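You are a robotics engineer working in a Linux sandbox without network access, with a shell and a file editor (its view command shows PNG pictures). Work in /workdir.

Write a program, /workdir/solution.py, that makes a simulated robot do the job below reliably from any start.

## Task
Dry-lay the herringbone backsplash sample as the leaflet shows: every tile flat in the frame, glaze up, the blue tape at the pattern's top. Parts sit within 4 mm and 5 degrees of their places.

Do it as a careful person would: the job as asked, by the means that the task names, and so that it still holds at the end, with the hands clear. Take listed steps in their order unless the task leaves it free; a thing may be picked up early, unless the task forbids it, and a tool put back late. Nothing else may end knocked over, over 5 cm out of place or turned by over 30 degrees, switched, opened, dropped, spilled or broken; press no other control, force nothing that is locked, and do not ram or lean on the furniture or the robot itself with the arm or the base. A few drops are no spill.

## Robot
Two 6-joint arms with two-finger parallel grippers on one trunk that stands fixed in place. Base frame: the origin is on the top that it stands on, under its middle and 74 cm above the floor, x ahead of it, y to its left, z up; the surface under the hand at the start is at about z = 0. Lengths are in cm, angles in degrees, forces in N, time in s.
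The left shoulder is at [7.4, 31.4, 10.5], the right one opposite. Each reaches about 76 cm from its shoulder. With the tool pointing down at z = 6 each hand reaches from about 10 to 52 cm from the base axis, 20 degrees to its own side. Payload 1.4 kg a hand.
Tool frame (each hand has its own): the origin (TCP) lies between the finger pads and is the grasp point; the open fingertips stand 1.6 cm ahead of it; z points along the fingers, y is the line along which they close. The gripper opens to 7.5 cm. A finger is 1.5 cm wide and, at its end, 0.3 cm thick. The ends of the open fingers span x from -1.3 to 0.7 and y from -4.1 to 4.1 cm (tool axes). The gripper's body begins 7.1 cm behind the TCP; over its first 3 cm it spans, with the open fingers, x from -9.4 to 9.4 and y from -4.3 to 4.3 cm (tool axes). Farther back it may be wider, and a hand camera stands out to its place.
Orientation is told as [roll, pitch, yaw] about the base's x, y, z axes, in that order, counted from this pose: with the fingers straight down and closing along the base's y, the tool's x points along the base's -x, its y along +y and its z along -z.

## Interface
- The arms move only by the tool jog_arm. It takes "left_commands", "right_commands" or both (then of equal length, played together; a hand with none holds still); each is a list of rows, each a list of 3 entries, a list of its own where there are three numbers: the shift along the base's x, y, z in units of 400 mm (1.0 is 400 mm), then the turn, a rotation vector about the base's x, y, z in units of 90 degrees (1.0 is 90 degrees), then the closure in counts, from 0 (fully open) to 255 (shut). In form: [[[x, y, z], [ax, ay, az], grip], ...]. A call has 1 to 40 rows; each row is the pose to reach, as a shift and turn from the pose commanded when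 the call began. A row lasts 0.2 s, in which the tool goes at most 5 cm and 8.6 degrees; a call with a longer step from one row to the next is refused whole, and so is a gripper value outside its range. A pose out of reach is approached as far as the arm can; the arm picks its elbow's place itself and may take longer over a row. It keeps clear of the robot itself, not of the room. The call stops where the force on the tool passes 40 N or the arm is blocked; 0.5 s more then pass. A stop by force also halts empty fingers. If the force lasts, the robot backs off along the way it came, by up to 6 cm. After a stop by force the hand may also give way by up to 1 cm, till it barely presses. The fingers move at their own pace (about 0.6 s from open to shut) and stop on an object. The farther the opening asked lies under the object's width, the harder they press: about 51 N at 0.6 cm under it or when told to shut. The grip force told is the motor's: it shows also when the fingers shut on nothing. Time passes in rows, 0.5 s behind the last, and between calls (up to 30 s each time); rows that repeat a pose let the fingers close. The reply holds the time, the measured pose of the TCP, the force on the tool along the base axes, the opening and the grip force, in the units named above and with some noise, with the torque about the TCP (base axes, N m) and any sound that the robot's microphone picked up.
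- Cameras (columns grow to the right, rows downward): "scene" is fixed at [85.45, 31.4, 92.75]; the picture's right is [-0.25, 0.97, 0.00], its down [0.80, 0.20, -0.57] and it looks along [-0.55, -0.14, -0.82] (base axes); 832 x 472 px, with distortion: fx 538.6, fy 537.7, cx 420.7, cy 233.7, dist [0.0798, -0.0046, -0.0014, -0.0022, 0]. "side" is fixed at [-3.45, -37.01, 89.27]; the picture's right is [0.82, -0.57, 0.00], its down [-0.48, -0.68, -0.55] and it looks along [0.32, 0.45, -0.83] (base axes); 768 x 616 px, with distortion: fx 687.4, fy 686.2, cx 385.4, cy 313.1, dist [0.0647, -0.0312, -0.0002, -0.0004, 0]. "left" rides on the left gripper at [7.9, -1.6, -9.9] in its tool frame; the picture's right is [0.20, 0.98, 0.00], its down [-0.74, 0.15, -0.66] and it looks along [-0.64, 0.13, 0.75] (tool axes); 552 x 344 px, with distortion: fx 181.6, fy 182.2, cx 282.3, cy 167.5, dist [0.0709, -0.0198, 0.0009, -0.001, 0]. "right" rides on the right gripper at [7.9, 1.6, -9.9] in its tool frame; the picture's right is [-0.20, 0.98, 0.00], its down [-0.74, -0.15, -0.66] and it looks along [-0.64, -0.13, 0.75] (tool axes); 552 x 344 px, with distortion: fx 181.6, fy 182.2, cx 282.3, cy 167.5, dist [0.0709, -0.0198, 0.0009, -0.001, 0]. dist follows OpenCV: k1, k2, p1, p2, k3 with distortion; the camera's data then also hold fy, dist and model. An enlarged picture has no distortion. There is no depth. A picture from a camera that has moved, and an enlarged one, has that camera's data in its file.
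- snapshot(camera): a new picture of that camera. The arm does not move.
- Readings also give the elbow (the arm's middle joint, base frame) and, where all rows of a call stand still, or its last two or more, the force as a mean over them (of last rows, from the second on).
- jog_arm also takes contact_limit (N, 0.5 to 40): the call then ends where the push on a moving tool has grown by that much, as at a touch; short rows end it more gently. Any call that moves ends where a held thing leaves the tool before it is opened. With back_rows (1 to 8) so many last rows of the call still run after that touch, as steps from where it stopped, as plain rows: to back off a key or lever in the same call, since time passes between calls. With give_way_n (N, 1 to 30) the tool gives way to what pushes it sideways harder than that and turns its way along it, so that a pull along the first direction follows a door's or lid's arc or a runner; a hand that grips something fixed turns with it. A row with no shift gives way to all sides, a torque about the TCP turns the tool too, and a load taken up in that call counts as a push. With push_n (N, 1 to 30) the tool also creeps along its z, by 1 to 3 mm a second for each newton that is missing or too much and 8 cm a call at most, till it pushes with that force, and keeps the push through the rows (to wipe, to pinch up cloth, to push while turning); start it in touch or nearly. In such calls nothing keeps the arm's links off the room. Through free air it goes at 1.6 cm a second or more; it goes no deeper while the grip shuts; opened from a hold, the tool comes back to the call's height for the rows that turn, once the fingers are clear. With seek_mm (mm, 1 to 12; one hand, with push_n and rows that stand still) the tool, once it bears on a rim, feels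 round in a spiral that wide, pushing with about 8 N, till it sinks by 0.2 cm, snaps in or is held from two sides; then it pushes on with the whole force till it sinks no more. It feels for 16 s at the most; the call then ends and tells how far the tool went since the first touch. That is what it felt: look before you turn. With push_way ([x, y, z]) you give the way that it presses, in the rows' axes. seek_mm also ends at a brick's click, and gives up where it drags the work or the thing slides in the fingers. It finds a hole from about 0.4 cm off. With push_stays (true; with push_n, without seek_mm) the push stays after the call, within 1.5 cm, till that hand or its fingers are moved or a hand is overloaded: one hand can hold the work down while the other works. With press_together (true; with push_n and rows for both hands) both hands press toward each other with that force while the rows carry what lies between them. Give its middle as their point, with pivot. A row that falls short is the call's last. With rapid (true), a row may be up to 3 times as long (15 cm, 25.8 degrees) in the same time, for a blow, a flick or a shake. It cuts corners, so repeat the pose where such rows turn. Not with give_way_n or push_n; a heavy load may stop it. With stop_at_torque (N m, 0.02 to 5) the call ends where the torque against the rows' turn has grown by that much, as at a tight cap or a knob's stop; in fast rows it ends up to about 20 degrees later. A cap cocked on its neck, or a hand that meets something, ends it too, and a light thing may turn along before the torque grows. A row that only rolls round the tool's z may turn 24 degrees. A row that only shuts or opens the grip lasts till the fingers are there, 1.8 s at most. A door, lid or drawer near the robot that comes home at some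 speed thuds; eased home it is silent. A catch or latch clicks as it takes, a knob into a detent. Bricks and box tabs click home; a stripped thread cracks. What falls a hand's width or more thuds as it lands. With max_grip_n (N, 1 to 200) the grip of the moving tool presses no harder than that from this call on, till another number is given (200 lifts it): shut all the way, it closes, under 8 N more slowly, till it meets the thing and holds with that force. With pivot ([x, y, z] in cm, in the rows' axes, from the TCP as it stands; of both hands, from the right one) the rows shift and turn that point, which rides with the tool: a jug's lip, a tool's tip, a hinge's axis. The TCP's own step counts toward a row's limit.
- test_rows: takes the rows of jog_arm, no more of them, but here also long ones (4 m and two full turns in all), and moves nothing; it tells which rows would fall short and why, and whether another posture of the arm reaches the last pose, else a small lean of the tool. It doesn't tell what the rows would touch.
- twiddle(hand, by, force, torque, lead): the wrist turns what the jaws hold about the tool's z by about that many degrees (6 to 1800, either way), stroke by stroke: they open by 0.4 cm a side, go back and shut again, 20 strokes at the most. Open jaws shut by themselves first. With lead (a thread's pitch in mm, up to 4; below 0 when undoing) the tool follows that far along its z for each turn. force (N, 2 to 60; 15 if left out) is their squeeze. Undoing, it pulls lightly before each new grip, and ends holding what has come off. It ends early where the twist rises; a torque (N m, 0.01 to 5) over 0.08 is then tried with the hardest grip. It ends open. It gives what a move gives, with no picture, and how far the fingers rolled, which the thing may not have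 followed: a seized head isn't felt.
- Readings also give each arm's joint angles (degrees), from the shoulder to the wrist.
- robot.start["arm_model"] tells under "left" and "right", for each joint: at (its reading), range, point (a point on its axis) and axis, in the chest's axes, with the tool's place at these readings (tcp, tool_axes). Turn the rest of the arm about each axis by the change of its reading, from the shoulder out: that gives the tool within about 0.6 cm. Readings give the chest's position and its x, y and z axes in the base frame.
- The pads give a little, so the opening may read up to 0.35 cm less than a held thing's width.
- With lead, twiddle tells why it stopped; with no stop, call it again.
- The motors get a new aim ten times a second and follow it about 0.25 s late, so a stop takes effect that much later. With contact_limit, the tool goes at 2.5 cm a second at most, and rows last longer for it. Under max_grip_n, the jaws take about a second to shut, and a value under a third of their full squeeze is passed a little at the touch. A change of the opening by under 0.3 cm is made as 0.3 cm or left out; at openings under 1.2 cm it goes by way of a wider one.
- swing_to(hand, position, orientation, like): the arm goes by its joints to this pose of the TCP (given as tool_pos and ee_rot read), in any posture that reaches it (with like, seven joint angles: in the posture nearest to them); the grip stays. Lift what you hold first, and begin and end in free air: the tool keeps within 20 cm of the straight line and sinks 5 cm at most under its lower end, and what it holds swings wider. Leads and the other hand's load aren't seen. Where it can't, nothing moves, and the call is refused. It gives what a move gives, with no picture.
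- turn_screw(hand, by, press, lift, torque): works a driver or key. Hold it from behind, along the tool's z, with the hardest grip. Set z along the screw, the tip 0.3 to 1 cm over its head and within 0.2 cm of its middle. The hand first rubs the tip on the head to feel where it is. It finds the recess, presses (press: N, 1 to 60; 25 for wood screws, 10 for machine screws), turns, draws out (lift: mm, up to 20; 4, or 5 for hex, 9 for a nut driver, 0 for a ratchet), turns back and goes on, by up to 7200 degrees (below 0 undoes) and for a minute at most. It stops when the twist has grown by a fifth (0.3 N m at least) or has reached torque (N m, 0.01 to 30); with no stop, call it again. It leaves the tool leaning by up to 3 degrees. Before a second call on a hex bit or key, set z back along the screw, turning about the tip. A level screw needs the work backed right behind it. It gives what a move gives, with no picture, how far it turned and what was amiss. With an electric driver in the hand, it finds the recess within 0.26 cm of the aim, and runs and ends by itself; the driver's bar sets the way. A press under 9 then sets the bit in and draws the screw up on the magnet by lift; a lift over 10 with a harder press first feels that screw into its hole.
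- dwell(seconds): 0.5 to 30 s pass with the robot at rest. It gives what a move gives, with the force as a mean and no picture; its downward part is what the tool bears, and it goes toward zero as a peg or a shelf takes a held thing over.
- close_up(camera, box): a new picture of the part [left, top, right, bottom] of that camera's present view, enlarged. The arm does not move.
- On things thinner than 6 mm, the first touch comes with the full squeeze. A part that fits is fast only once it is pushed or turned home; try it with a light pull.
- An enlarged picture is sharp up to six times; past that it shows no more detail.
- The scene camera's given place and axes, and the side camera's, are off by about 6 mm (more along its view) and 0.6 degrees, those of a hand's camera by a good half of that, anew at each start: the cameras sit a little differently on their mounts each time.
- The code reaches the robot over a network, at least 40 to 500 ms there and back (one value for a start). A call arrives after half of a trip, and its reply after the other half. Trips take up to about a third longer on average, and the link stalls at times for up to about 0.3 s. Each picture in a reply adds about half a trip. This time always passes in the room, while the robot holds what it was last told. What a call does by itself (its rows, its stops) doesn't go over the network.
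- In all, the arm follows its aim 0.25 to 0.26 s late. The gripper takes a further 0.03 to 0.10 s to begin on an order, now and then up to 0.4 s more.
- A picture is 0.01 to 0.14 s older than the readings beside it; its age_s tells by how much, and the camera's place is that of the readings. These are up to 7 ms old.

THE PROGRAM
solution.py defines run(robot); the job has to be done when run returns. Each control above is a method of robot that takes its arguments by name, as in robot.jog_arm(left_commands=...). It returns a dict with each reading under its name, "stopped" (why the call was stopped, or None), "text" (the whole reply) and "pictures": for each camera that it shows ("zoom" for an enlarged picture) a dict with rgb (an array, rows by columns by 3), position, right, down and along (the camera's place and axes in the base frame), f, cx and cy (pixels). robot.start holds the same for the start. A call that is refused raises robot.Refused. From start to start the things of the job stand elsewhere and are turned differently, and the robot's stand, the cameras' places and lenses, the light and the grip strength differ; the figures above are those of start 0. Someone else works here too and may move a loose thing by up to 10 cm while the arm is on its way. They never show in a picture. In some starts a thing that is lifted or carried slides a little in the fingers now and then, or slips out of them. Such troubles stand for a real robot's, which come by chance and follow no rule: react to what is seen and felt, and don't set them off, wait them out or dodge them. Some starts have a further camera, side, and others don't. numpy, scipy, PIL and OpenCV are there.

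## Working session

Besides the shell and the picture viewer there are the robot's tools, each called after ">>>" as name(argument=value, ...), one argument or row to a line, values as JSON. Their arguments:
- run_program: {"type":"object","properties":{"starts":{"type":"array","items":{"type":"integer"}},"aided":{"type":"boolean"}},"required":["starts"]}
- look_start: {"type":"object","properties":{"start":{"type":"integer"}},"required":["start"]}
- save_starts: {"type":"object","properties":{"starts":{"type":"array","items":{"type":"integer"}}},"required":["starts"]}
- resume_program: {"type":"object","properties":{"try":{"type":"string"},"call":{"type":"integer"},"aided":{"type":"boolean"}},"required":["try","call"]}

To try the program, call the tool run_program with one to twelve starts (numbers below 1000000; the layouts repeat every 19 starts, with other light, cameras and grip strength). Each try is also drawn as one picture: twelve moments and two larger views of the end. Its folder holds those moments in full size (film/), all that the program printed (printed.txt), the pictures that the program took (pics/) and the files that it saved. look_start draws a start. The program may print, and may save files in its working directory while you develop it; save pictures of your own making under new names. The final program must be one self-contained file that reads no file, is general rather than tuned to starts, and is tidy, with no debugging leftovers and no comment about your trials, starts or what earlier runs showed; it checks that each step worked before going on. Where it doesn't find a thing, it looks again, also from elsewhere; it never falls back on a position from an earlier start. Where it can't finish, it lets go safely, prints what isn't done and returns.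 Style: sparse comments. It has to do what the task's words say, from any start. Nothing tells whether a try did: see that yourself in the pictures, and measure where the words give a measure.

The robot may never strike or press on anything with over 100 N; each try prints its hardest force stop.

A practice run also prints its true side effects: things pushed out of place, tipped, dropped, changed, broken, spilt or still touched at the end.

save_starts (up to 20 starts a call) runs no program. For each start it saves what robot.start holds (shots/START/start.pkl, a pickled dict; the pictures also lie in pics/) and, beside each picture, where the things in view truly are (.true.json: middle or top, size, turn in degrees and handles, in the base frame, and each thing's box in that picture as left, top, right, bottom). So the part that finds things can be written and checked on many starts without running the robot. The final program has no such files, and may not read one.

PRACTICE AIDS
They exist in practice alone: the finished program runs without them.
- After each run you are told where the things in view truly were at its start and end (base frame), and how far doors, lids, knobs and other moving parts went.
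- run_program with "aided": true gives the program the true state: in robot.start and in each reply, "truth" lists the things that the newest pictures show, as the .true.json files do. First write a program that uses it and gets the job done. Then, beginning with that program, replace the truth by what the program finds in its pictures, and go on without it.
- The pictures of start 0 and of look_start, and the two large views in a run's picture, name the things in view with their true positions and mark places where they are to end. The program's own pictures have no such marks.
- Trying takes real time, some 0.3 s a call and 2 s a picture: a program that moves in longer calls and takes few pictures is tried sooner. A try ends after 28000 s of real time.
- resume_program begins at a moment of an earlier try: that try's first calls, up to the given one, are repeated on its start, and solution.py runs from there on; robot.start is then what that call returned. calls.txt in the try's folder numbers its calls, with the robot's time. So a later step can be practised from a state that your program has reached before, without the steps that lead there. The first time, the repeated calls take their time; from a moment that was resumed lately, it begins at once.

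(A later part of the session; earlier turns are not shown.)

```bash
cd /workdir && sed -n 900,1260p main.py
```

```text
    def can(self, T, margin=3, spare=3):
        """Whether T is in reach, with a margin to the joints' ends (degrees) and room to spare (mm)."""
        q = self.solve(T)
        return q is not None and self.leeway(q).min() > margin and self.clear(q, spare)

    def takes(self, T, margin=3):
        return self.can(T, margin) and self.can(raised(T, 1.1))

    def eased(self, T):
        """T, leant outward as far as the reach demands."""
        out = np.r_[T[:2, 3] - self.foot, 0]
        axis = cross(out / norm(out), np.array([0, 0, 1.]))
        for lean in range(0, 36, 2):
            leant = nudge(T, np.r_[0, 0, 0, axis * lean * DEG])
            q = self.solve(leant)
            if q is not None and self.leeway(q)[2:4].min() > 2:
                return leant
        raise Trouble("a pose is out of reach")

    def as_modelled(self, view, T):
        """A pose seen in a fitted view, shifted by what the model misses there."""
        return self.camera(view.q, view.play) @ inv(view.T) @ T

    def clear(self, q, spare=1):
        """Whether the arm keeps off the robot's feet, its pole and the things on the bench."""
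        (read, _, joints), T = self.chain(q), self.tool(q)
        for P in (apply(read, HAND), apply(T, HAND)):
            if min(apart(P, self.foot), apart(P, self.foot * [1, -1]), apart(P, (0, 0)) + 1.3) < 6 + spare / 10:
                return False
        return apart(joints[:4], (0, 0)) > 8.2 + spare / 10 and (not self.obstacles or self.obstacles(T, spare / 10))

    def at(self, bearing, radius, heading, z=HIGH):
        """A pose with the fingers down; angles count outward, heading from the bearing."""
        a = bearing * self.out * DEG
        return planar(*self.foot + radius * np.array([np.cos(a), np.sin(a)]), z, a + heading * self.out * DEG) @ DOWN

    def reading(self, T):
        return self.chain(self.solve(self.eased(T)))[0]

    def play_rows(self, reads):
        """Runs through poses that are given as readings."""
        while reads:
            reads = self.line(self.aim, reads[0], 4) + reads[1:]
            batch, reads = reads[:20], reads[20:]
            rows = [[(d[:3] / 40).tolist(), (d[3:] / (90 * DEG)).tolist(), self.closure]
                    for d in (diff(T, self.aim) for T in batch)]
            reply = self.robot.jog_arm(**{self.side + "_commands": rows})
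            self.take(reply)
            self.aim = self.read if reply["stopped"] else batch[-1]
            if reply["stopped"]:
                raise Trouble(reply["stopped"])
            if any("out of reach" in key for key in reply) or norm(diff(self.read, self.aim)[:3]) > .8:
                self.stay(*(reply[self.side + key] for key in ("_tool_pos", "_ee_rot", "_joint angles")))
            if self.held and self.gap < self.held.shape.width - .6:
                raise Trouble("the tile slipped out")

    def stay(self, position, orientation, joints):
        """Makes the pose where the arm has got to its commanded one."""
        note("STAY", self.side, diff(self.read, self.aim) * [1, 1, 1, 57, 57, 57], np.degrees(self.q))
        self.aim = self.read
        with contextlib.suppress(self.robot.Refused):
            self.take(self.robot.swing_to(hand=self.side, position=position, orientation=orientation, like=joints))

    def line(self, start, end, stride):
        d = diff(end, start)
        n = int(max(norm(d[:3]) / stride, norm(d[3:]) / (7.5 * DEG))) + 1
        return [nudge(start, d * (i + 1) / n) for i in range(n)]

    def move(self, T, stride=2.):
        """Goes straight to T and returns how far (cm) it came to rest above it."""
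        goal = self.reading(T)
        self.play_rows(self.line(self.aim, goal, stride) + [goal])
        return diff(self.read, goal)[2]

    def rise(self, by):
        self.move(raised(self.tool(), by), 1)

    def hover(self, T, within):
        """Comes to T with a run-up, as the joints stick in short moves."""
        goal = self.reading(T)
        start = self.chain(self.solve(self.eased(raised(T, .5))) + np.radians([.6, 0, 0, 0, 1.1, 1.1]))[0]
        for _ in range(4):
            self.play_rows(self.line(self.aim, start, 2) + [start] + self.line(start, goal, .35) + [goal])
            miss = diff(self.read, goal)
            self.aim = nudge(self.aim, .4 * miss)
            if norm(miss[:3] * [1, 1, .6]) + 4 * norm(miss[3:]) < within:
                return
        if norm(miss[:3]) > .4:
            raise Trouble("the arm didn't get there")

    def sweep(self, a, b):
        """Joint readings from a to b, with the fingers' height changing evenly."""
        za, zb = self.tool(a)[2, 3], self.tool(b)[2, 3]
        path = []
        for k in np.linspace(0, 1, int(np.abs(b - a).max() / (12 * DEG)) + 3)[1:]:
            T = self.tool(a + k * (b - a))
            path.append(self.solve(self.eased(raised(T, za + k * (zb - za) - T[2, 3]))))
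        return path

    def routes(self, a, b, height):
        yield [a, b]
        for radius, limits in itertools.product((32, 24, 19), ((-60, 60), (0, 0), (90, 90), (-90, -90))):
            stops = [self.solve(self.at(-q[0] / DEG, radius, np.clip(q[5] / DEG, *limits), height)) for q in (a, b)]
            yield from ([a, stops[0], b], [a, stops[1], b], [a, *stops, b])

    def travel(self, T, height=CARRY, strict=True):
        """Goes up, over and down to T, drawing the hand in where something is in the way."""
        up, over = (self.solve(self.eased(raised(P, max(0, height - P[2, 3])))) for P in (self.tool(), T))
        end = self.solve(self.eased(T))
        paths = []
        for route in self.routes(up, over, height):
            path = [q for a, b in zip(route, route[1:]) for q in self.sweep(a, b)]
            paths.append((sum(not self.clear(q) for q in path[:-1]), path))
            if paths[-1][0] == 0:
                break
        reads = [self.aim]
        for q in [up, up] + min(paths, key=lambda found: found[0])[1] + [over]:
            reads += self.line(reads[-1], self.chain(q)[0], 4)
        goal = self.chain(end)[0]
        self.play_rows(reads[1:] + self.line(reads[-1], goal, 1) + [goal])
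        if strict and norm(diff(self.read, goal)[:3]) > 1.5:
            raise Trouble("the arm didn't get there")

    def open(self, gap):
        self.closure, self.held = closure(gap), None
        self.play_rows([self.aim] * 2)

    def look(self, box=NEAR):
        reply = self.robot.close_up(camera=self.side, box=[int(v) for v in self.size * box])
        return View(self, reply["pictures"]["zoom"])

    def hold(self, tile):
        self.held, tile.anchor, tile.slack = tile, tile.T, np.array([.5, .05, .2, .6 * DEG, 3 * DEG, .6 * DEG])

    def see_held(self):
        """Looks at the held tile; returns the view and how far the tile has moved in the fingers."""
        view, held = self.look(), self.held
        own, before = copy.copy(view), held.corners()
        own.T = self.mount
        share = agreement(fit_edges([own], [held], (.25, .12, .08)))
        if share < .8:
            trials = []
            for x, pitch in itertools.product((-1, 0, 1), np.radians([-24, -12, 0, 12, 24])):
                trial = Tile(held.shape, pose(turn([0, pitch, 0]), (x, 0, TIP)) @ pose(p=(0, 0, -TIP)) @ held.anchor)
                trial.slack = held.slack * [2, 1, 1, 3, 3, 3]
                trials.append((agreement(fit_edges([own], [trial], (.6, .3, .15, .08))), trial.T))
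            best, T = max(trials, key=lambda trial: trial[0])
            if best > share + .08:
                share, held.T, held.anchor = best, T, T
        note("held", share, "tip", (inv(held.shape.pinch) @ inv(held.T))[:3] @ (0, 0, TIP, 1), "rpy", Rotation.from_matrix((inv(held.shape.pinch) @ inv(held.T))[:3, :3]).as_euler("xyz", degrees=True))
        if share < .5:
            raise Trouble("the tile is not seen in the fingers")
        view.hand = view.hand | view.cover(inv(self.mount) @ held.T, [held.shape.solid], .015)
        return view, norm(held.corners() - before).max()

    def find_fingers(self, views):
        """Fits the camera's seat to the fingers' outlines."""
        hand = Body(inv(self.told_mount))
        edges = [finger_edges(view.gap, self.told_mount[1, 3]) for view in views]
        shades = [cv2.GaussianBlur(view.rgb.sum(2), (0, 0), 1.5) for view in views]

        def contrast(T):
            total = 0
            for view, E, shade in zip(views, edges, shades):
                inner, outer = (np.clip(view.project(apply(T, E[:, :3] + k * E[:, 3:6])), 0, view.size - 1)
                                .round().astype(int) for k in (.12, -.12))
                total += np.clip(shade[outer[:, 1], outer[:, 0]] - shade[inner[:, 1], inner[:, 0]], -70, 70).sum()
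            return total

        span = np.arange(-1.2, 1.21, .12)
        hand.expect(max((nudge(hand.T, np.r_[d, 0, 0, 0]) for d in itertools.product(span, span, (-.6, 0, .6))),
                        key=contrast), 1, 1, .2, .2)
        for view in views:
            view.T, view.hand = pose(), 0 * view.hand
        for reach in (.2, .1, .06):
            marks = [m for view, E in zip(views, edges) for m in edge_marks(view, hand, reach, E)]
            adjust(marks, [hand])
        self.mount = inv(hand.T)
        note("fingers", self.side, diff(self.mount, self.told_mount), agreement(marks))
        return agreement(marks) > .6


# The job

class Job:
    # Bearing, radius and heading of the hand for the survey.
    INBOARD = [(5, 24, 15), (-5, 31, -30), (0, 19, -100), (-15, 20, 40), (-30, 30, 35), (-45, 40, -5),
               (-45, 34, -50), (-45, 26, -95), (-60, 24, -50), (-25, 22, -10)]
    OUTBOARD = [(15, 28, 20), (18, 40, 25), (35, 32, -45), (32, 42, -20), (48, 38, 5), (50, 25, 10),
                (60, 24, 95), (72, 24, 40)]
    ACROSS = [(-10, 38, 0), (-25, 42, -30), (-35, 42, 20), (-50, 44, 15), (-20, 28, -50), (-40, 22, 20)]

    def __init__(self, robot):
        self.robot = robot
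        self.arms = [Arm(robot, side) for side in ("left", "right")]
        shapes = []
        self.places = [Place(name, corners, shapes) for name, corners in PATTERN]
        self.bench, self.busy, self.blocked = None, None, False
        self.random = np.random.default_rng(0)

    def park(self, arm):
        arm.travel(arm.at(25, 18, 0, 17), HIGH, False)

    def use(self, arm):
        for other in self.arms:
            if other is not arm and self.busy is not arm:
                self.park(other)
        self.busy = arm

    def tour(self, arm, stops):
        self.use(arm)
        views = []
        for i, stop in enumerate(stops):
            arm.travel(arm.at(*stop, HIGH - 3 * (i % 2)), strict=False)
            views.append(arm.look(WHOLE))
        return views

    def views_of(self, point, arm):
        """Near views of a spot from different sides."""
        self.use(arm)
        arm.open(1)
        out = point[:2] - arm.foot
        spot = arm.foot + out * np.clip(norm(out), 19, 45) / norm(out)
        headings = np.arctan2(out[1], out[0]) + np.arange(-105, 106, 15) * DEG
        poses = [arm.eased(planar(*spot, 10, h) @ DOWN @ pose(p=(-2, 0, 0))) for h in headings]
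        poses, views = [T for T in poses if arm.can(T, 1)], []
        for T in poses[::max(1, (len(poses) - 1) // 2)][:3] or [arm.at(*self.INBOARD[-2])]:
            arm.travel(T, strict=False)
            views.append(arm.look())
        return views

    def calibrate(self, arm):
        self.use(arm)
        views = []
        for stop in self.INBOARD[:4]:
            arm.travel(arm.at(*stop))
            for gap in (7.5, 3.6):
                arm.open(gap)
                views.append(arm.look(FINGERS))
            if arm.find_fingers(views):
                return arm.open(1)
        raise Trouble(f"the {arm.side} camera doesn't show its fingers")

    def align(self, views):
        """Calibrates the arms roughly, so that their views agree on where the blobs are."""
        for radius, outlier in ((4, 8), (3.5, 4), (2.5, 2), (2, 1)):
            spots = [spot for spot in gather(views, radius) if len(spot.blobs) > 1]
            for spot in spots:
                spot.expect(pose(p=[*spot.T[:2, 3], ON_BOARD]), 10, .3, 1, 1)
            adjust([centre_marks(b, spot) for spot in spots for b in spot.blobs], spots, views, self.arms, 3, outlier)
        note("spots", len(spots), [len(s.blobs) for s in spots])
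        return spots

    def survey(self):
        views = []
        for arm in self.arms:
            self.calibrate(arm)
            views += self.tour(arm, self.INBOARD)
        self.align(views)
        frame = find_frame(views)
        if frame is None:
            views += [view for arm in self.arms for view in self.tour(arm, self.ACROSS)]
            self.align(views)
            frame = find_frame(views)
        if frame is None:
            raise Trouble("the frame was not found")
        self.arms.sort(key=lambda arm: norm(arm.foot - frame.T[:2, 3]))
        views += self.tour(self.arms[0], self.OUTBOARD)
        spots = self.align(views)
        for _ in range(3):
            frame = find_frame(views) or frame
            spots, bench = gather(views, 2, spots), Bench(frame, self.places)
            bench.identify(spots)
            marks = fit_edges(views, [frame] + bench.loose, (.4, .25, .15), True, self.arms)
            note("survey", len(bench.loose), [round(float(agreement(marks, b)), 2) for b in [frame] + bench.loose], "afloat", max(abs(t.afloat) for t in bench.loose))
        self.bench, bench.T = bench, levelled(frame.T, 0)
        for arm in self.arms:
            arm.obstacles = bench.clear
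        note("state", self)

    def follow_frame(self):
        """Finds the frame again; the laid tiles go with it."""
        bench = self.bench
        views = self.tour(self.arms[0], self.INBOARD[:7])
        frame = find_frame(views)
        if frame:
            fit_edges(views, [frame], (.25, .15), True)
            for tile in bench.laid():
                tile.T = frame.T @ inv(bench.frame.T) @ tile.T
            bench.frame = frame

    def goals(self, place, grasp, margin):
        """The poses of the tile in its place that the laying arm reaches with this grasp."""
        arm = self.arms[0]
        return [T for T in self.bench.poses(place)
                if arm.can(T @ grasp, 3 + margin, margin) and arm.can(raised(T @ grasp, 1.6), margin, margin)]

    def laying_grasps(self, place):
        for margin, shift in itertools.product((3, 1), place.shape.shifts):
            grasps = [(pitch, grasp) for pitch in (0, 5, 10) for grasp in place.shape.grasps(PINCH, pitch, 0, shift)
                      if self.goals(place, grasp, margin)]
            if grasps:
                return grasps
        raise Trouble("the hand doesn't reach the place")

    def finger_room(self, tile, grasp):
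        tips = apply(tile.T @ grasp, [(x, s * tile.shape.width / 2, TIP) for x in (-.7, 0, .7) for s in (-1, 1)])
        return self.bench.room(tips, tile).min() if tips[:, 2].min() > .05 else 0

    def plans(self, tile, place):
        """Arms and grasps that lay the tile, then those that at least lift it."""
        options = [(self.arms[0], grasp) for _, grasp in self.laying_grasps(place) if tile.flat]
        pitches, rolls = (0, 8, -8, 16, -16, 24, -24, 32), (0, 3, -3, 6, -6) + (() if tile.flat else (11, -11))
        ways = sorted(itertools.product(pitches, rolls, tile.shape.shifts), key=lambda way: np.abs(way) @ [1, 4, 5])
        options += [(arm, grasp) for (pitch, roll, shift), arm in itertools.product(ways, self.arms)
                    for grasp in tile.shape.grasps(DEEP - min(abs(roll), 6) / 60, pitch, roll, shift)]
        return ((arm, grasp) for arm, grasp in options
                if self.finger_room(tile, grasp) > .75 and arm.takes(tile.T @ grasp))

    def find(self, shape):
        """A loose tile of this shape; looks around where one was lost, then everywhere."""
        bench = self.bench
        if shape in bench.missing() and shape in bench.lost:
            point = bench.lost[shape][:3, 3]
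            arm = min(self.arms, key=lambda arm: norm(arm.foot - point[:2]) - 8 * (arm is self.busy))
            views = self.views_of(point, arm)
            bench.locate(views)
            bench.rescan(views)
            if shape in bench.missing():
                bench.hunt(shape, views)
        rounds = [(arm, self.ACROSS) for arm in self.arms] + [(self.arms[0], self.OUTBOARD)]
        for arm, stops in rounds + [(arm, self.INBOARD) for arm in self.arms]:
            if shape in bench.missing():
                self.use(arm)
                arm.open(1)
                stops = np.array(stops) + self.random.uniform(-1, 1, (len(stops), 3)) * [6, 2, 25]
                bench.rescan(self.tour(arm, [stop for stop in stops if arm.can(arm.eased(arm.at(*stop)), 1)]))
        tiles = [tile for tile in bench.loose if tile.shape is shape]
        if not tiles:
            raise Trouble("the tile was not found")
        return max(tiles, key=lambda tile: (tile.T[2, 3] > ON_BOARD + .3, bench.loose.index(tile)))

    def approach(self, arm, tile, target):
        """Comes down by sight toward target(tile's pose); returns that pose as the arm's model has it."""
        self.use(arm)
        views = []
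        for up in (5.5, 1.8):
            T = target(tile.T)
            back = 0 if views else max(-3, apply(inv(T), tile.corners())[:, 0].max() - 7)
            poses = [T @ pose(p=(back, 0, -up)), raised(T @ pose(p=(back, 0, 0)), up), raised(T, min(up, 4))]
            above = next((P for P in poses if arm.can(arm.eased(P), 1)), poses[-1])
            arm.move(above, 1) if views else arm.travel(above)
            views.append(arm.look())
            before = tile.T
            if len(views) == 1:
                blobs = views[0].blobs_at(tile) or arm.look(WHOLE).blobs_at(tile)
                if blobs:
                    self.bench.recognise(tile, blobs[0])
            share = self.bench.settle(tile, views, True)
            note("settle", share, tile.flat, tile.afloat, tile.T[:3, 3], tile.T[:2, 2], diff(tile.T, before) * [1, 1, 1, 57, 57, 57])
```

```bash
cd /workdir && sed -n 1260,1600p main.py; cat devhook.py build.sh
```

```text
            note("settle", share, tile.flat, tile.afloat, tile.T[:3, 3], tile.T[:2, 2], diff(tile.T, before) * [1, 1, 1, 57, 57, 57])
            if share < (.7 if tile.T[2, 3] < ON_BOARD + .3 else .5):
                self.bench.forget(tile)
                raise Trouble("it is no longer there")
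            if not arm.can(target(tile.T), 1, 0) or norm(diff(target(tile.T), T)[3:]) > 25 * DEG:
                raise Trouble("it lies otherwise than it did")
        return arm.as_modelled(views[-1], tile.T)

    def pick(self, arm, tile, grasp):
        shape = tile.shape
        spare = np.clip(self.finger_room(tile, grasp) / 2 - .15, .22, .8 if tile.flat else .55)
        arm.closure = closure(shape.width + 2 * spare)
        T = self.approach(arm, tile, lambda T: T @ grasp)
        arm.hover(T @ raised(grasp, 1), .1)
        short = arm.move(T @ grasp, .3)
        if short > .25:
            raise Trouble("the fingers met something")
        arm.open(0)
        note("grip", arm.side, arm.gap, shape.width, arm.squeeze, "short", short)
        if not shape.width - .45 < arm.gap < shape.width + .3:
            raise Trouble("the fingers missed it")
        self.bench.forget(tile)
        arm.hold(Tile(shape, inv(grasp)))
        arm.see_held()
        arm.rise(2.5)

    def stroke(self, arm, tip, path):
        """Runs a fingertip slowly along a path that begins in free air."""
        arm.hover(pose(p=path[0]) @ tip, .08)
        reads = [arm.aim]
        for point in path[1:]:
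            reads += arm.line(reads[-1], arm.reading(pose(p=point) @ tip), .3)
            reads.append(reads[-1])
        arm.play_rows(reads[1:])
        note("stroked", arm.force, diff(arm.read, reads[-1])[:3])
        arm.rise(3)

    def presser(self, spot, way):
        """An arm, and the tool's pose about a fingertip, for pressing on a spot and drawing it that way."""
        for arm, (pitch, lean), heading in itertools.product(
                sorted(self.arms, key=lambda arm: norm(arm.foot - spot[:2])),
                ((5, 0), (14, 0), (5, 10), (22, 0), (5, 20), (30, 0), (38, 0)), (0, 35, -35, 70, -70, 105, -105)):
            out = spot[:2] - arm.foot
            R = planar(0, 0, 0, np.arctan2(out[1], out[0])) @ pitched(lean) @ planar(0, 0, 0, heading * DEG)
            tip = about_tip(R @ DOWN @ pitched(-pitch), (0, 0, -1))
            if arm.takes(pose(p=spot) @ tip, 6) and arm.can(pose(p=spot + [*way, -.6]) @ tip):
                return arm, tip
        raise Trouble("neither hand reaches it")

    def draw_out(self, tile):
        """Drags a tile that the fingers can't take: onto the board, toward an arm and into the open."""
        bench, point, slope = self.bench, np.zeros(3), tile.T[:2, 2] / max(.2, norm(tile.T[:2, 2]))
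        overhangs = tile.overhangs()
        if not tile.flat:
            depth = min(1, .05 * tile.shape.area)
            inset = tile.edges[:, :3] + depth * tile.edges[:, 3:6]
            inset = inset[outside(tile.shape.outline, inset) < -.95 * depth]
            point = inset[(apply(tile.T, inset)[:, 2] * (1 if overhangs else -1)).argmax()]
        tipped = tipped_up if overhangs else np.copy
        flat = tipped(tile.T)
        home = min((arm.foot for arm in self.arms), key=lambda foot: norm(foot - flat[:2, 3]))
        rim = apply(levelled(flat, apply(flat, point)[2] - .7), tile.edges[::3, :3])

        def worth(way):
            path = bench.room(rim + np.linspace(.25, 1, 4)[:, None, None] * [*way, 0], tile).min(1)
            spill = max(0, outside(bench.board(), flat[:2, 3] + way) + 2) if flat[2, 3] > THICK + .4 else 0
            return 4 * min(path.min(), .3) + min(path[-1], 2) + (-.3 if overhangs else .3) * slope @ way \
                - 2 * spill - .2 * abs(norm(flat[:2, 3] + way - home) - 32)

        way = max((reach * way for reach in (2.5, 4, 5.5) for way in COMPASS[::5]), key=worth)
        note("draw", overhangs, tile.T[:3, 3], tile.T[:2, 2], apply(tile.T, point), apply(flat, point), way)
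        arm, tip = self.presser(apply(tile.T, point), way)
        self.use(arm)
        arm.open(0)
        T = self.approach(arm, tile, lambda T: pose(p=apply(T, point)) @ tip)
        down = apply(tipped(T), point) - [0, 0, PRESS]
        tile.T = nudge(tipped(tile.T), np.r_[way, 0, 0, 0, 0])
        bench.forget(tile)
        self.stroke(arm, tip, [apply(T, point) + [0, 0, .4], apply(T, point), down, down + [*way, 0]])

    def steer(self, arm, goal):
        """Looks; returns the corners' errors, the tool pose for the goal and how far the tile has slid."""
        view, slid = arm.see_held()
        if agreement(self.bench.locate([view]), self.bench.frame) < .5:
            self.follow_frame()
            raise Trouble("the frame is not where it was")
        now, outline = view.T @ inv(arm.mount) @ arm.held.T, arm.held.shape.outline
        error = apply(now, outline) - apply(goal, outline)
        note("steer", diff(now, goal) * [1, 1, 1, 57, 57, 57], norm(error[:, :2]).max(), "slid", slid, "F", arm.force[2])
        return error, arm.as_modelled(view, goal @ inv(arm.held.T)), slid

    def headroom(self, held, goal):
        """How far above its place a tile has to stay for the fingertips to clear what lies around."""
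        tips = apply(goal @ inv(held.T), [(x, s * (held.shape.width / 2 + y), TIP)
                                          for x in (-.8, 0, .9) for y in (.15, .8) for s in (-1, 1)])
        return max(.1, (self.bench.height(tips, 0, self.bench.laid()) - tips[:, 2]).max() + .08)

    def lay(self, arm, place):
        held, bench = arm.held, self.bench
        goal = min(self.goals(place, inv(held.T), 0), key=lambda T: abs(arm.solve(T @ inv(held.T))[5]))
        arm.travel(raised(goal @ inv(held.T), 2.2))
        T = self.steer(arm, goal)[1]
        shift = bench.roomiest(held.shape, goal) @ inv(goal)
        note("shift", diff(shift @ goal, goal) * [1, 1, 1, 57, 57, 57])
        goal, T, sidesteps = shift @ goal, shift @ T, [.12, -.24]
        for attempt in range(9):
            arm.hover(raised(T, 1.35), .08)
            error, T, _ = self.steer(arm, goal)
            if norm(error[:, :2]).max() > .08 + .015 * attempt:
                continue
            lift = self.headroom(held, goal)
            arm.move(raised(T, lift), .3)
            error, T, slid = self.steer(arm, goal)
            caught = slid > .12 or error[:, 2].max() > lift + .3
            if norm(error[:, :2]).max() < .13 + .015 * attempt and not caught:
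                break
            if caught and not sidesteps and norm(error[:, :2]).max() < .3 and place.troubles > 1:
                break
            arm.move(raised(T, 1.5), .5)
            if caught and sidesteps:
                shift = pose(p=sidesteps.pop(0) * T[:3, 0] * [1, 1, 0])
                goal, T = shift @ goal, shift @ T
            elif caught:
                self.blocked = True
                raise Trouble("it doesn't go in")
        else:
            raise Trouble("the hand doesn't settle over the place")
        note("release", attempt, lift, arm.force)
        arm.open(held.shape.width + .5)
        place.tile = Tile(held.shape, goal)
        arm.move(raised(arm.tool(), 3) @ pose(p=(1.5, 0, 0)), 1)
        place.done = self.inspect(place, [arm.look()], .2)[0]

    def inspect(self, place, views, limit):
        """Whether a tile lies flat in its place, and how well the views show it."""
        bench, tile = self.bench, place.tile
        share = agreement(bench.locate(views, [tile]), tile)
        up = bench.astray(place, tile)[:, 2]
        tile.flat = np.ptp(up) < .4 and abs(up.mean()) < .35
        if tile.flat:
            tile.T = levelled(tile.T, LAID)
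            share = agreement(bench.locate(views, [tile], True), tile)
        side = bench.astray(place, tile)[:, :2]
        note("LAID", place.name, len(views), share, side.mean(0), norm(side).max(), up)
        return tile.flat and share > .75 and norm(side).max() < limit, share

    def correct(self, place):
        """Looks at a doubtful tile, and nudges it home or counts it as loose again."""
        bench, tile = self.bench, place.tile
        for limit in (.24, .27, .3, .33, .35):
            place.done, share = self.inspect(place, self.views_of(tile.T[:3, 3], self.arms[0]), limit)
            if place.done:
                return
            if share < .6 or not self.mend(place):
                break
        place.done = tile.flat and share > .6 and norm(bench.astray(place, tile)).max() < .36
        if not place.done:
            bench.forget(tile)
            if share > .6:
                bench.loose.append(tile)
            raise Trouble("it doesn't lie in its place")

    def mend(self, place):
        """Pushes a tile home by the edge that stands out most. Returns whether there is one."""
        bench, tile, arm = self.bench, place.tile, self.arms[0]
        E = tile.edges
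        P, ways = apply(tile.T, E[:, :3]), E[:, 3:6] @ tile.T[:3, :3].T * [1, 1, 0]
        error = bench.astray(place, tile, E[:, :3])
        need = -(error * ways).sum(1)
        lane = P[:, None] + np.linspace(-1.3, -.6, 3)[:, None] * ways[:, None]
        z = bench.height(lane, .68, bench.tiles(tile)).max(1) + .25
        z = z if tile.flat else np.maximum(z, LAID + .15)
        worth = np.where(P[:, 2] > z + .25, need + .4 * error[:, 2], -1)
        if worth.max() < .1:
            return False
        weights = np.exp(worth / .08) * (ways @ ways[worth.argmax()] > .8)
        i = norm(P - weights @ P / weights.sum()).argmin()
        i = i if worth[i] > 0 else worth.argmax()
        spot, way = np.r_[P[i, :2], z[i]], ways[i] / norm(ways[i])
        tip = self.pusher(arm, spot, way)
        note("mend", tile.flat, spot, way, need[i], error[i, 2])
        arm.open(0)
        arm.travel(pose(p=spot - .5 * way + [0, 0, 2.2]) @ tip)
        view = arm.look()
        bench.locate([view])
        spot = arm.as_modelled(view, pose(p=spot))[:3, 3]
        start, length = spot - .5 * way, max(need[i], 0) + (.08 if tile.flat else .45)
        tile.T = nudge(tile.T, np.r_[way * max(need[i], 0) / 2, 0, 0, 0])
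        self.stroke(arm, tip, [np.r_[start[:2], P[i, 2] + .3], start, spot + length * way])
        return True

    def pusher(self, arm, spot, way):
        """The tool's pose about the leading point of its shut fingers, for pushing that way."""
        for heading, lean in itertools.product((90, -90, 180, 60, -60, 120, -120, 150, -150), (0, 5, 10)):
            tip = about_tip(planar(0, 0, 0, np.arctan2(way[1], way[0]) + heading * DEG) @ DOWN @ pitched(-lean), way)
            if arm.takes(pose(p=spot) @ tip, 5):
                return tip
        raise Trouble("the hand can't push there")

    def stage(self, arm, place=None):
        """Sets the held tile down, if possible so that the laying hand can take it."""
        held, main = arm.held, self.arms[0]
        grasps, stopovers = (self.laying_grasps(place), place.stopovers) if place else ([], [])
        grasps = [grasp for pitch, grasp in grasps if pitch == grasps[0][0]]

        def cost(points):
            stretch = sum(np.maximum(0, np.abs(norm(points - foot) - 30) - 10) for foot in (arm.foot, main.foot))
            shunned = sum(np.maximum(0, 10 - norm(points - point)) for point in stopovers)
            return stretch + 3 * shunned + .1 * norm(points - arm.tool()[:2, 3])

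        spots = self.bench.free_spots(held.shape, cost)[:1500]
        handy = (spot for spot in spots if any(main.takes(spot @ grasp, 10) for grasp in grasps))
        spot = next((spot for spot in itertools.chain(handy, spots) if arm.takes(spot @ inv(held.T))), None)
        if spot is None:
            raise Trouble("there is no room to set it down")
        note("stage", spot[:3, 3], yaw_of(spot) / DEG)
        stopovers.append(spot[:2, 3])
        arm.travel(raised(spot @ inv(held.T), 1.5))
        arm.see_held()
        short = arm.move(raised(spot @ inv(held.T), .15), .4)
        slid = arm.see_held()[1]
        note("staged", short, slid)
        if short > .45 or slid > .6:
            raise Trouble("something lies under it")
        arm.open(held.shape.width + 1)
        self.bench.loose.append(Tile(held.shape, spot))
        arm.rise(3)

    def can_lay(self, arm, place):
        if arm is not self.arms[0] or self.blocked or place.tile or arm.held.shape is not place.shape:
            return False
        depths = -apply(inv(arm.held.T), [(-.6, 0, TIP), (.7, 0, TIP)])[:, 2]
        return depths.max() < .66 + .02 * place.steps and self.goals(place, inv(arm.held.T), 0)

    def fetch(self, place):
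        """Picks a tile up for this place; troubles lead to other grasps."""
        tile = self.find(place.shape)
        if tile.T[2, 3] > FLOOR and norm(self.bench.astray(place, tile)[:, :2]).max() < (.5, 1.6)[place.troubles % 2]:
            self.bench.loose.remove(tile)
            place.tile = tile
            return
        plans = list(itertools.islice(self.plans(tile, place), place.troubles // 2 * 3 + 1))
        note("PICK", place.name, plans and plans[-1][0].side, tile.T[:3, 3], tile.flat)
        if plans and (place.troubles % 4 > 1 or not tile.overhangs()) and place.troubles % 6 < 5:
            self.pick(plans[-1][0], tile, plans[-1][1])
        else:
            self.draw_out(tile)

    def recover(self):
        """Frees the hand after a step has gone wrong."""
        arm = self.busy
        if arm.held and arm.gap < arm.held.shape.width - .6:
            self.bench.lost[arm.held.shape], arm.held = arm.tool() @ arm.held.T, None
        if not arm.held and arm.gap > 2.5:
            arm.open(min(7.5, arm.gap + .4))
        arm.rise(max(.5, CARRY - arm.tool()[2, 3]))

    def review(self, limit):
        """Looks the whole sample over, and reopens the places whose tiles are in doubt."""
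        bench = self.bench
        views = [view for y in (5, -5) for view in self.views_of(apply(bench.frame.T, (0, y, 0)), self.arms[0])]
        marks = bench.locate(views, bench.laid())
        if agreement(marks, bench.frame) < .5:
            self.follow_frame()
            raise Trouble("the frame is not where it was")
        for place in self.places:
            if place.tile:
                error, share = bench.astray(place, place.tile), agreement(marks, place.tile)
                side, up = norm(error[:, :2]), error[:, 2]
                note("final", place.name, share, error[:, :2].mean(0), side.max(), up.min(), up.max())
                place.done = share > .7 and side.max() < limit and np.ptp(up) < .4 and up.mean() < .35
                if place.done:
                    place.tile.T = levelled(place.tile.T, LAID)
        self.blocked = False

    def step(self, place):
        arm = self.busy
        if arm.held:
            self.lay(arm, place) if self.can_lay(arm, place) else self.stage(arm, place)
        elif self.blocked:
            self.review(.22)
        elif place.tile:
            self.correct(place)
        else:
            self.fetch(place)

    def work(self):
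        """Works on the first place that isn't done, until a review finds none."""
        reviews, shaken = 0, False
        while True:
            place = next((place for place in self.places if not place.done), None)
            if place and place.steps > 30 or reviews > 4:
                raise Trouble("it keeps going wrong")
            try:
                if shaken:
                    shaken = False
                    self.recover()
                if place:
                    place.steps += 1
                    self.step(place)
                else:
                    reviews += 1
                    self.review(.33 + .015 * reviews)
                    if all(place.done for place in self.places):
                        return
            except (Trouble, self.robot.Refused) as trouble:
                note("TROUBLE", trouble)
                shaken = True
                if place:
                    place.troubles += 1

    def finish(self):
        """Sets down what is still held and takes the hands away."""
        for _ in range(3):
            try:
                self.recover()
                if self.busy.held:
                    self.stage(self.busy)
                for arm in self.arms:
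                    self.park(arm)
                return
            except (Trouble, self.robot.Refused) as trouble:
                print("While clearing up:", trouble)


def run(robot):
    job = Job(robot)
    try:
        job.survey()
        job.work()
    except (Trouble, robot.Refused) as trouble:
        print("Stopped:", trouble)
    job.finish()
    left = [place.name for place in job.places if not place.done]
    print("Not laid: " + ", ".join(left) if left else "Every tile is laid and checked.")


# ---- dev only
import pickle as _pk, time as _tm, traceback as _tb
_LOG = []
np.set_printoptions(precision=2, suppress=True, linewidth=200)
class _Rec:
    def __init__(s, robot):
        s.robot, s.start, s.Refused, s.calls, s.seen = robot, robot.start, robot.Refused, [], {}
    def __getattr__(s, name):
        def call(**kw):
            r = getattr(s.robot, name)(**kw)
            k = dict(r)
            k["pictures"] = {c: {a: b for a, b in p.items() if a != "rgb"} for c, p in r.get("pictures", {}).items()}
            s.calls.append((name, kw, k))
            odd = [x for x in r if not x.startswith(("left_", "right_", "chest", "time", "text", "pic", "stopped", "stops so far", "truth", "left joints", "right joints"))]
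            if odd and name == "jog_arm": note("KEYS", [(x[:60], r[x]) for x in odd])
            return r
        return call
def note(*what):
    if str(what[0]) == "state":
        j = what[1]
        _DUMP.append(dict(n=len(_REC[0].calls), frame=j.bench.frame.T, loose=[(t.shape.colour, round(t.shape.area, 1), t.T, t.shape.outline) for t in j.bench.loose],
                          laid=[p.tile and p.tile.T for p in j.places], arms=[(a.faults, a.mount) for a in j.arms]))
        return
    _LOG.append(f"{len(_REC[0].calls)} " + " ".join(str(round(float(w), 2)) if isinstance(w, (float, np.floating)) else str(w).replace("np.float64", "") for w in what))
_DUMP, _REC = [], [None]
_run = run
def run(robot):
    _REC[0] = rec = _Rec(robot); t0 = _tm.process_time()
    try:
        _run(rec)
    except Exception:
        _LOG.append(_tb.format_exc()); print(_tb.format_exc()[-150:])
    finally:
        _LOG.append(f"cpu {_tm.process_time()-t0:.0f}")
        if type(robot).__name__ != "Replay":
            if robot.start.get("truth"):
                for c in robot.start["pictures"]:
                    if c in ("scene", "side"): rec.snapshot(camera=c)
            _pk.dump(dict(start={k: v for k, v in robot.start.items()}, calls=rec.calls, dump=_DUMP), open("rec.pkl", "wb"))
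            open("log.txt", "w").write("\n".join(_LOG) + "\n")
cd /workdir; cat main.py devhook.py $1 > solution.py; python -c "import solution"
```

```bash
cd /workdir && ls runs | tail -20 && awk '$1>=120 && $1<=330' runs/024_start17/log.txt | cut -c1-220 | grep -v "^[0-9]* locate" | head -90
```

```text
019_start7
019_start9
020_start7
021_start7
022_start7
023_start0
023_start20
023_start23
023_start24
023_start7
023_start9
024_start11
024_start12
024_start14
024_start15
024_start16
024_start17
024_start18
024_start25
024_start29
122 recognise [((0.88), 13, (0.73)), ((0.97), 11, (1.89))]
122 TROUBLE it is another tile
134 rescan 0 3 [('teal', 13, array([52.59, 50.99,  1.58]), array([ 0.3 , -0.09]), (0.08))]
134 PICK teal top left corner [] [52.59 50.99  1.58] False
134 draw True [52.59 50.99  1.58] [ 0.3  -0.09] [51.44 52.37  2.08] [51.11 52.47  1.9 ] [-5.31 -1.42]
138 recognise [((0.96), 13, (2.06)), ((0.8), 11, (3.14))]
138 settle 1.0 False 0.65 [52.42 50.82  2.12] [ 0.31 -0.12] [-0.17 -0.17  0.54  1.75  0.48 -0.38]
140 settle 1.0 False 0.56 [52.38 50.82  1.97] [ 0.3  -0.11] [-0.04  0.   -0.15 -0.72 -0.39 -0.52]
146 stroked [-0.7 -0.8 -0.3] [-0.01  0.06 -0.09]
157 rescan 0 4 [('teal', 13, array([52.6 , 51.01,  1.63]), array([ 0.31, -0.07]), (0.12))]
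157 PICK teal top left corner [] [52.6  51.01  1.63] False
157 draw True [52.6  51.01  1.63] [ 0.31 -0.07] [51.38 52.33  2.13] [51.02 52.41  1.9 ] [-5.31 -1.42]
161 recognise [((0.98), 13, (1.84)), ((0.8), 11, (3.06))]
161 settle 1.0 False 0.59 [52.42 50.84  1.99] [ 0.3  -0.09] [-0.19 -0.18  0.37  0.88 -0.41 -0.83]
163 settle 1.0 False 0.58 [52.34 50.83  1.99] [ 0.3  -0.09] [-0.08 -0.01 -0.    0.23  0.02  0.07]
169 stroked [ 6.4  3.2 -0.4] [-0.04  0.04  0.01]
180 rescan 0 4 [('teal', 13, array([52.53, 51.2 ,  1.62]), array([ 0.32, -0.05]), (0.11))]
180 PICK teal top left corner [] [52.53 51.2   1.62] False
180 draw True [52.53 51.2   1.62] [ 0.32 -0.05] [51.21 52.42  2.12] [50.84 52.47  1.9 ] [-5.31 -1.42]
184 recognise [((0.97), 13, (1.74)), ((0.8), 11, (3.06))]
184 settle 1.0 False 0.58 [52.34 51.09  1.96] [ 0.31 -0.07] [-0.19 -0.11  0.35  0.97 -0.21 -0.96]
186 settle 1.0 False 0.56 [52.29 51.06  1.96] [ 0.31 -0.07] [-0.05 -0.04 -0.   -0.08 -0.1  -0.18]
191 stroked [3.4 2.5 0.6] [ 0.04 -0.06 -0.1 ]
202 rescan 0 3 [('teal', 13, array([52.51, 51.05,  1.56]), array([ 0.33, -0.03]), (0.03))]
202 PICK teal top left corner [] [52.51 51.05  1.56] False
202 draw True [52.51 51.05  1.56] [ 0.33 -0.03] [51.11 52.17  2.08] [50.74 52.2   1.9 ] [-5.5  0. ]
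206 recognise [((0.98), 13, (1.57)), ((0.8), 11, (3.03))]
206 settle 1.0 False 0.56 [52.28 50.98  1.92] [ 0.32 -0.04] [-0.24 -0.08  0.36  0.45 -0.39 -0.91]
208 settle 1.0 False 0.57 [52.19 50.93  1.98] [ 0.32 -0.05] [-0.08 -0.05  0.05  0.22  0.25  0.1 ]
214 stroked [4.9 2.  0.6] [-0.01 -0.06 -0.08]
225 rescan 0 1 [('teal', 13, array([52.44, 51.57,  1.66]), array([ 0.34, -0.03]), (0.19))]
225 PICK teal top left corner left [52.44 51.57  1.66] False
225 draw True [52.44 51.57  1.66] [ 0.34 -0.03] [50.92 52.5   2.22] [50.52 52.53  1.9 ] [-5.31 -1.42]
229 recognise [((0.99), 13, (1.57)), ((0.81), 11, (2.95))]
229 settle 1.0 False 0.55 [52.3  51.37  1.85] [ 0.31 -0.01] [-0.14 -0.2   0.19 -1.59 -1.36 -1.29]
231 settle 1.0 False 0.46 [52.28 51.39  1.76] [ 0.31 -0.  ] [-0.02  0.01 -0.09 -0.2  -0.29 -0.36]
237 stroked [5.8 3.3 0.9] [-0.02 -0.07 -0.12]
248 rescan 0 3 [('teal', 13, array([52.48, 51.89,  1.59]), array([0.33, 0.03]), (0.08))]
248 PICK teal top left corner [] [52.48 51.89  1.59] False
248 draw True [52.48 51.89  1.59] [0.33 0.03] [50.89 52.7   2.14] [50.5  52.67  1.9 ] [-5.31 -1.42]
252 recognise [((0.99), 13, (1.56)), ((0.83), 11, (2.89))]
252 settle 1.0 False 0.58 [52.34 51.76  1.93] [0.32 0.02] [-0.14 -0.13  0.33 -0.15 -1.11 -1.2 ]
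254 settle 0.99 False 0.48 [52.34 51.8   1.77] [0.31 0.02] [-0.    0.04 -0.16 -0.23 -0.49 -0.49]
257 stroked [ 3.3  1.3 -0.1] [-0.05 -0.08 -0.14]
268 rescan 0 3 [('teal', 13, array([52.62, 52.47,  1.58]), array([0.37, 0.07]), (-0.08))]
268 PICK teal top left corner [] [52.62 52.47  1.58] False
268 draw True [52.62 52.47  1.58] [0.37 0.07] [50.95 53.01  2.21] [50.5  52.92  1.9 ] [-5.31 -1.42]
272 recognise [((1.02), 13, (1.56)), ((0.79), 11, (1.71))]
272 settle 1.0 False 0.56 [52.44 52.41  1.9 ] [0.34 0.07] [-0.18 -0.06  0.33 -0.56 -1.91 -1.21]
274 settle 1.0 False 0.48 [52.43 52.44  1.79] [0.34 0.07] [-0.02  0.03 -0.11 -0.08 -0.38 -0.36]
280 STAY left [ 0.79  0.34  0.24  0.58 -1.91 -0.07] [-30.02  36.06  76.24  49.23  88.04  -1.06]
281 stroked [3.6 1.6 1.8] [0.91 0.32 0.3 ]
292 rescan 0 3 [('teal', 13, array([47.88, 51.28,  2.01]), array([-0.,  0.]), (0.19))]
292 PICK teal top left corner left [47.88 51.28  2.01] True
295 recognise [((1.08), 13, (1.91)), ((0.99), 11, (2.56))]
295 settle 1.0 True 0.12 [48.03 51.29  1.91] [-0.  0.] [ 0.14  0.01 -0.11  0.01  0.    0.03]
297 settle 1.0 True 0.03 [47.97 51.31  1.91] [-0.  0.] [-0.06  0.02  0.01 -0.01 -0.01  0.01]
300 grip left 3.42 3.57 58.8 short -0.1
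301 held 1.0 tip [ 0.03 -0.01  0.6 ] rpy [0.04 0.77 0.09]
304 held 1.0 tip [ 0.02 -0.02  0.63] rpy [0.04 1.23 0.11]
304 steer [ 0.04 -0.05  2.12 -0.56 -0.16 -0.2 ] 0.07 slid 0.06 F 1.2
304 shift [-0.04 -0.    0.    0.   -0.    0.  ]
306 held 0.79 tip [ 0.05 -0.02  0.55] rpy [-0.03  1.33  0.14]
306 steer [ 0.03 -0.1   1.32 -0.23  0.16  0.25] 0.12 slid 0.08 F 0.5
308 held 0.79 tip [ 0.05 -0.02  0.57] rpy [-0.02  1.43  0.14]
308 steer [-0.04  0.02  1.34  0.03  0.11 -0.06] 0.05 slid 0.02 F 0.7
310 held 0.85 tip [ 0.05 -0.01  0.58] rpy [-0.01  1.51  0.16]
310 steer [ 0.02  0.01  0.52 -0.01 -0.   -0.02] 0.02 slid 0.02 F 0.6
310 release 1 0.42 [ 0.  -1.   0.6]
313 LAID teal top left corner 1 1.0 [-0.03  0.07] 0.09 [-0.03 -0.05 -0.04]
313 PICK white top triangle left [24.05 55.28  1.89] True
315 recognise [((1.03), 11, (1.89))]
315 settle 1.0 True -0.18 [24.09 55.21  1.89] [0. 0.] [ 0.04 -0.07  0.    0.02 -0.03 -0.12]
317 settle 0.99 True -0.19 [24.06 55.26  1.88] [0. 0.] [-0.04  0.05 -0.01 -0.01  0.02  0.11]
321 grip left 3.21 3.33 58.8 short -0.02
322 held 0.97 tip [ 0.07 -0.03  0.58] rpy [  0.01   1.58 179.87]
326 held 1.0 tip [ 0.11 -0.03  0.59] rpy [  0.04   1.02 179.78]
326 steer [-0.13 -0.02  2.16  0.28  0.39  0.03] 0.13 slid 0.06 F 0.2
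326 shift [-0.04  0.    0.    0.   -0.    0.  ]
329 held 1.0 tip [ 0.11 -0.02  0.6 ] rpy [  0.04   1.18 179.77]
329 steer [ 0.01 -0.13  1.34 -0.05  0.04 -0.05] 0.13 slid 0.02 F 0.4
```

```bash
cd /workdir && cat tr.py cl.py vw.py lg.py | head -150
```

```text
"""truth helpers: python tr.py RUN  -> error of laid tiles at end, in frame axes"""
import pickle,sys,numpy as np,importlib
import main as M
np.set_printoptions(precision=2,suppress=True,linewidth=200)
_sh=[]; PL=[M.Place(n,c,_sh) for n,c in M.PATTERN]
# box centre of each place in frame axes, truth yaw relative to the frame's
def box_centre(P,yaw):
    R=M.turn([0,0,yaw])[:2,:2]; L=P[:,:2]@R
    return R@((L.min(0)+L.max(0))/2), np.ptp(L,axis=0)
def tiles(truth): return [t for t in truth if t['name'].endswith('tile')]
def frame(truth): return next((t for t in truth if 'frame' in t['name']),None)
def errors(truth,F=None):
    f=frame(truth)
    if F is None: F=M.planar(*f['centre'][:2],M.RIM,np.radians(f['yaw']))
    out=[]
    for p in PL:
        P=M.apply(F@p.T,p.shape.outline); best=None
        for t in tiles(truth):
            if t['name'].split()[0]!=p.shape.colour: continue
            for k in range(8):
                yaw=M.yaw_of(F)+k*np.pi/4
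                c,s=box_centre(P,yaw); dy=np.degrees(M.wrap(np.radians(t['yaw'])-yaw))
                if np.abs(s-t['size'][:2]).max()<.25 and abs(dy)<=22.5:
                    d=np.array(t['centre'][:2])-c
                    if best is None or M.norm(d)<M.norm(best[0]): best=(d,dy,t['centre'][2]-3.0,t['tilt'])
        out.append(best)
    return out
def verdict(run):
    r=pickle.load(open(run+'/rec.pkl','rb'))
    T=[c[2]['truth'] for c in r['calls'][-2:] if c[2].get('truth')]
    if not T: return 'no truth'
    T=max(T,key=len); E=errors(T)
    bad=[(p.name,e and (e[0].round(2),e[1].round(0),round(e[2],1),e[3])) for p,e in zip(PL,E) if e is None or M.norm(e[0])>.4 or abs(e[1])>5 or abs(e[2])>.15 or e[3]>2]
    ok=[e for e in E if e is not None and M.norm(e[0])<1]
    return ('OK' if not bad else 'BAD %d %s'%(len(bad),bad[:2]))+' maxerr %.2f maxyaw %.0f'%(max([M.norm(e[0]) for e in ok] or [0]),max([abs(e[1]) for e in ok] or [0]))
if __name__=='__main__':
    for run in sys.argv[1:]:
        print(run,verdict(run))
        r=pickle.load(open(run+'/rec.pkl','rb'))
        T=max([c[2]['truth'] for c in r['calls'][-2:] if c[2].get('truth')],key=len)
        for p,e in zip(PL,errors(T)): print('  ',p.name,e)
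import pickle,sys,numpy as np
np.set_printoptions(precision=2,suppress=True,linewidth=220)
r=pickle.load(open(sys.argv[1]+'/rec.pkl','rb'))
for i in range(int(sys.argv[2])-1,int(sys.argv[3])):
    n,k,x=r['calls'][i]
    if n=='jog_arm':
        s='left' if 'left_commands' in k else 'right'; rows=k[s+'_commands']
        print(i+1,s[0],len(rows),np.array(rows[-1][0])*40,np.array(rows[-1][1])*90,x[s+'_tool_pos'],x[s+'_ee_rot'],'F',x[s+'_wrist_force'],x[s+'_joint angles'],x[s+'_finger_gap'],x['time'],x['stopped'] or '')
    else: print(i+1,n)
import sys,glob,cv2,numpy as np
d=sys.argv[1]; F=sorted(glob.glob(d+'/pics/*_zoom.png'),key=lambda f:int(f.split('/')[-1].split('_')[0]))
import pickle; N=[i+1 for i,c in enumerate(pickle.load(open(d+'/rec.pkl','rb'))['calls']) if c[0]=='close_up']
sel=[]
for a in sys.argv[2:]:
    a=int(a); sel.append(F[a] if a<0 else F[int(np.argmin(np.abs(np.array(N)-a)))])
ims=[cv2.putText(cv2.resize(cv2.imread(f),(552,344)),str(N[F.index(f)]),(5,335),0,.7,(0,255,255),2) for f in sel]
c=min(3,len(ims))
while len(ims)%c: ims.append(ims[0]*0)
cv2.imwrite('viz/z.png',np.vstack([np.hstack(ims[i:i+c]) for i in range(0,len(ims),c)]))
import sys,re,glob,pickle,collections,numpy as np,tr
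# usage: lg.py RUNPREFIX [maxlines]
mx=int(sys.argv[2]) if len(sys.argv)>2 else 14
for d in sorted(glob.glob('runs/'+sys.argv[1]+'*'),key=lambda d:int(d.split('start')[1])):
    try: L=open(d+'/log.txt').read().split('\n')
    except Exception: print('=====',d,'no log'); continue
    r=pickle.load(open(d+'/rec.pkl','rb'))
    hard=[c[2]['stops so far'] for c in r['calls'] if 'stops so far' in c[2]]
    s=int(d.split('start')[1])
    print('=====',d,'L%d'%(s%19),tr.verdict(d)[:200],'calls',len(r['calls']),hard[-1:] or '',open(d+'/printed.txt').read().strip()[-60:].replace('Every tile is laid and checked.','.'),
      'stagings',sum(' stage ' in l for l in L),'att',''.join(l.split()[2] for l in L if ' release ' in l))
    out=[]
    for i,l in enumerate(L):
        w=l.split()
        if len(w)<2 or w[0]=='cpu': continue
        if w[1] in('TROUBLE','draw','rescan','mend','hunt','DROP','STAY') or not w[0].isdigit(): out.append(l[:150])
        elif w[1]=='KEYS': out.append(l[:12]+l[70:150]) if not any('KEYS' in o for o in out[-1:]) else 0
        elif w[1]=='survey' and 'survey' not in L[i+1] and (w[2]!='14' or float(w[-1])>.5) and 'survey' not in ''.join(L[i+1:i+3]): out.append(' '.join(w[:3]+w[-5:]))
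    print('\n'.join('  '+o for o in out[:mx]+(['... %d more'%(len(out)-mx)] if len(out)>mx else [])))
```

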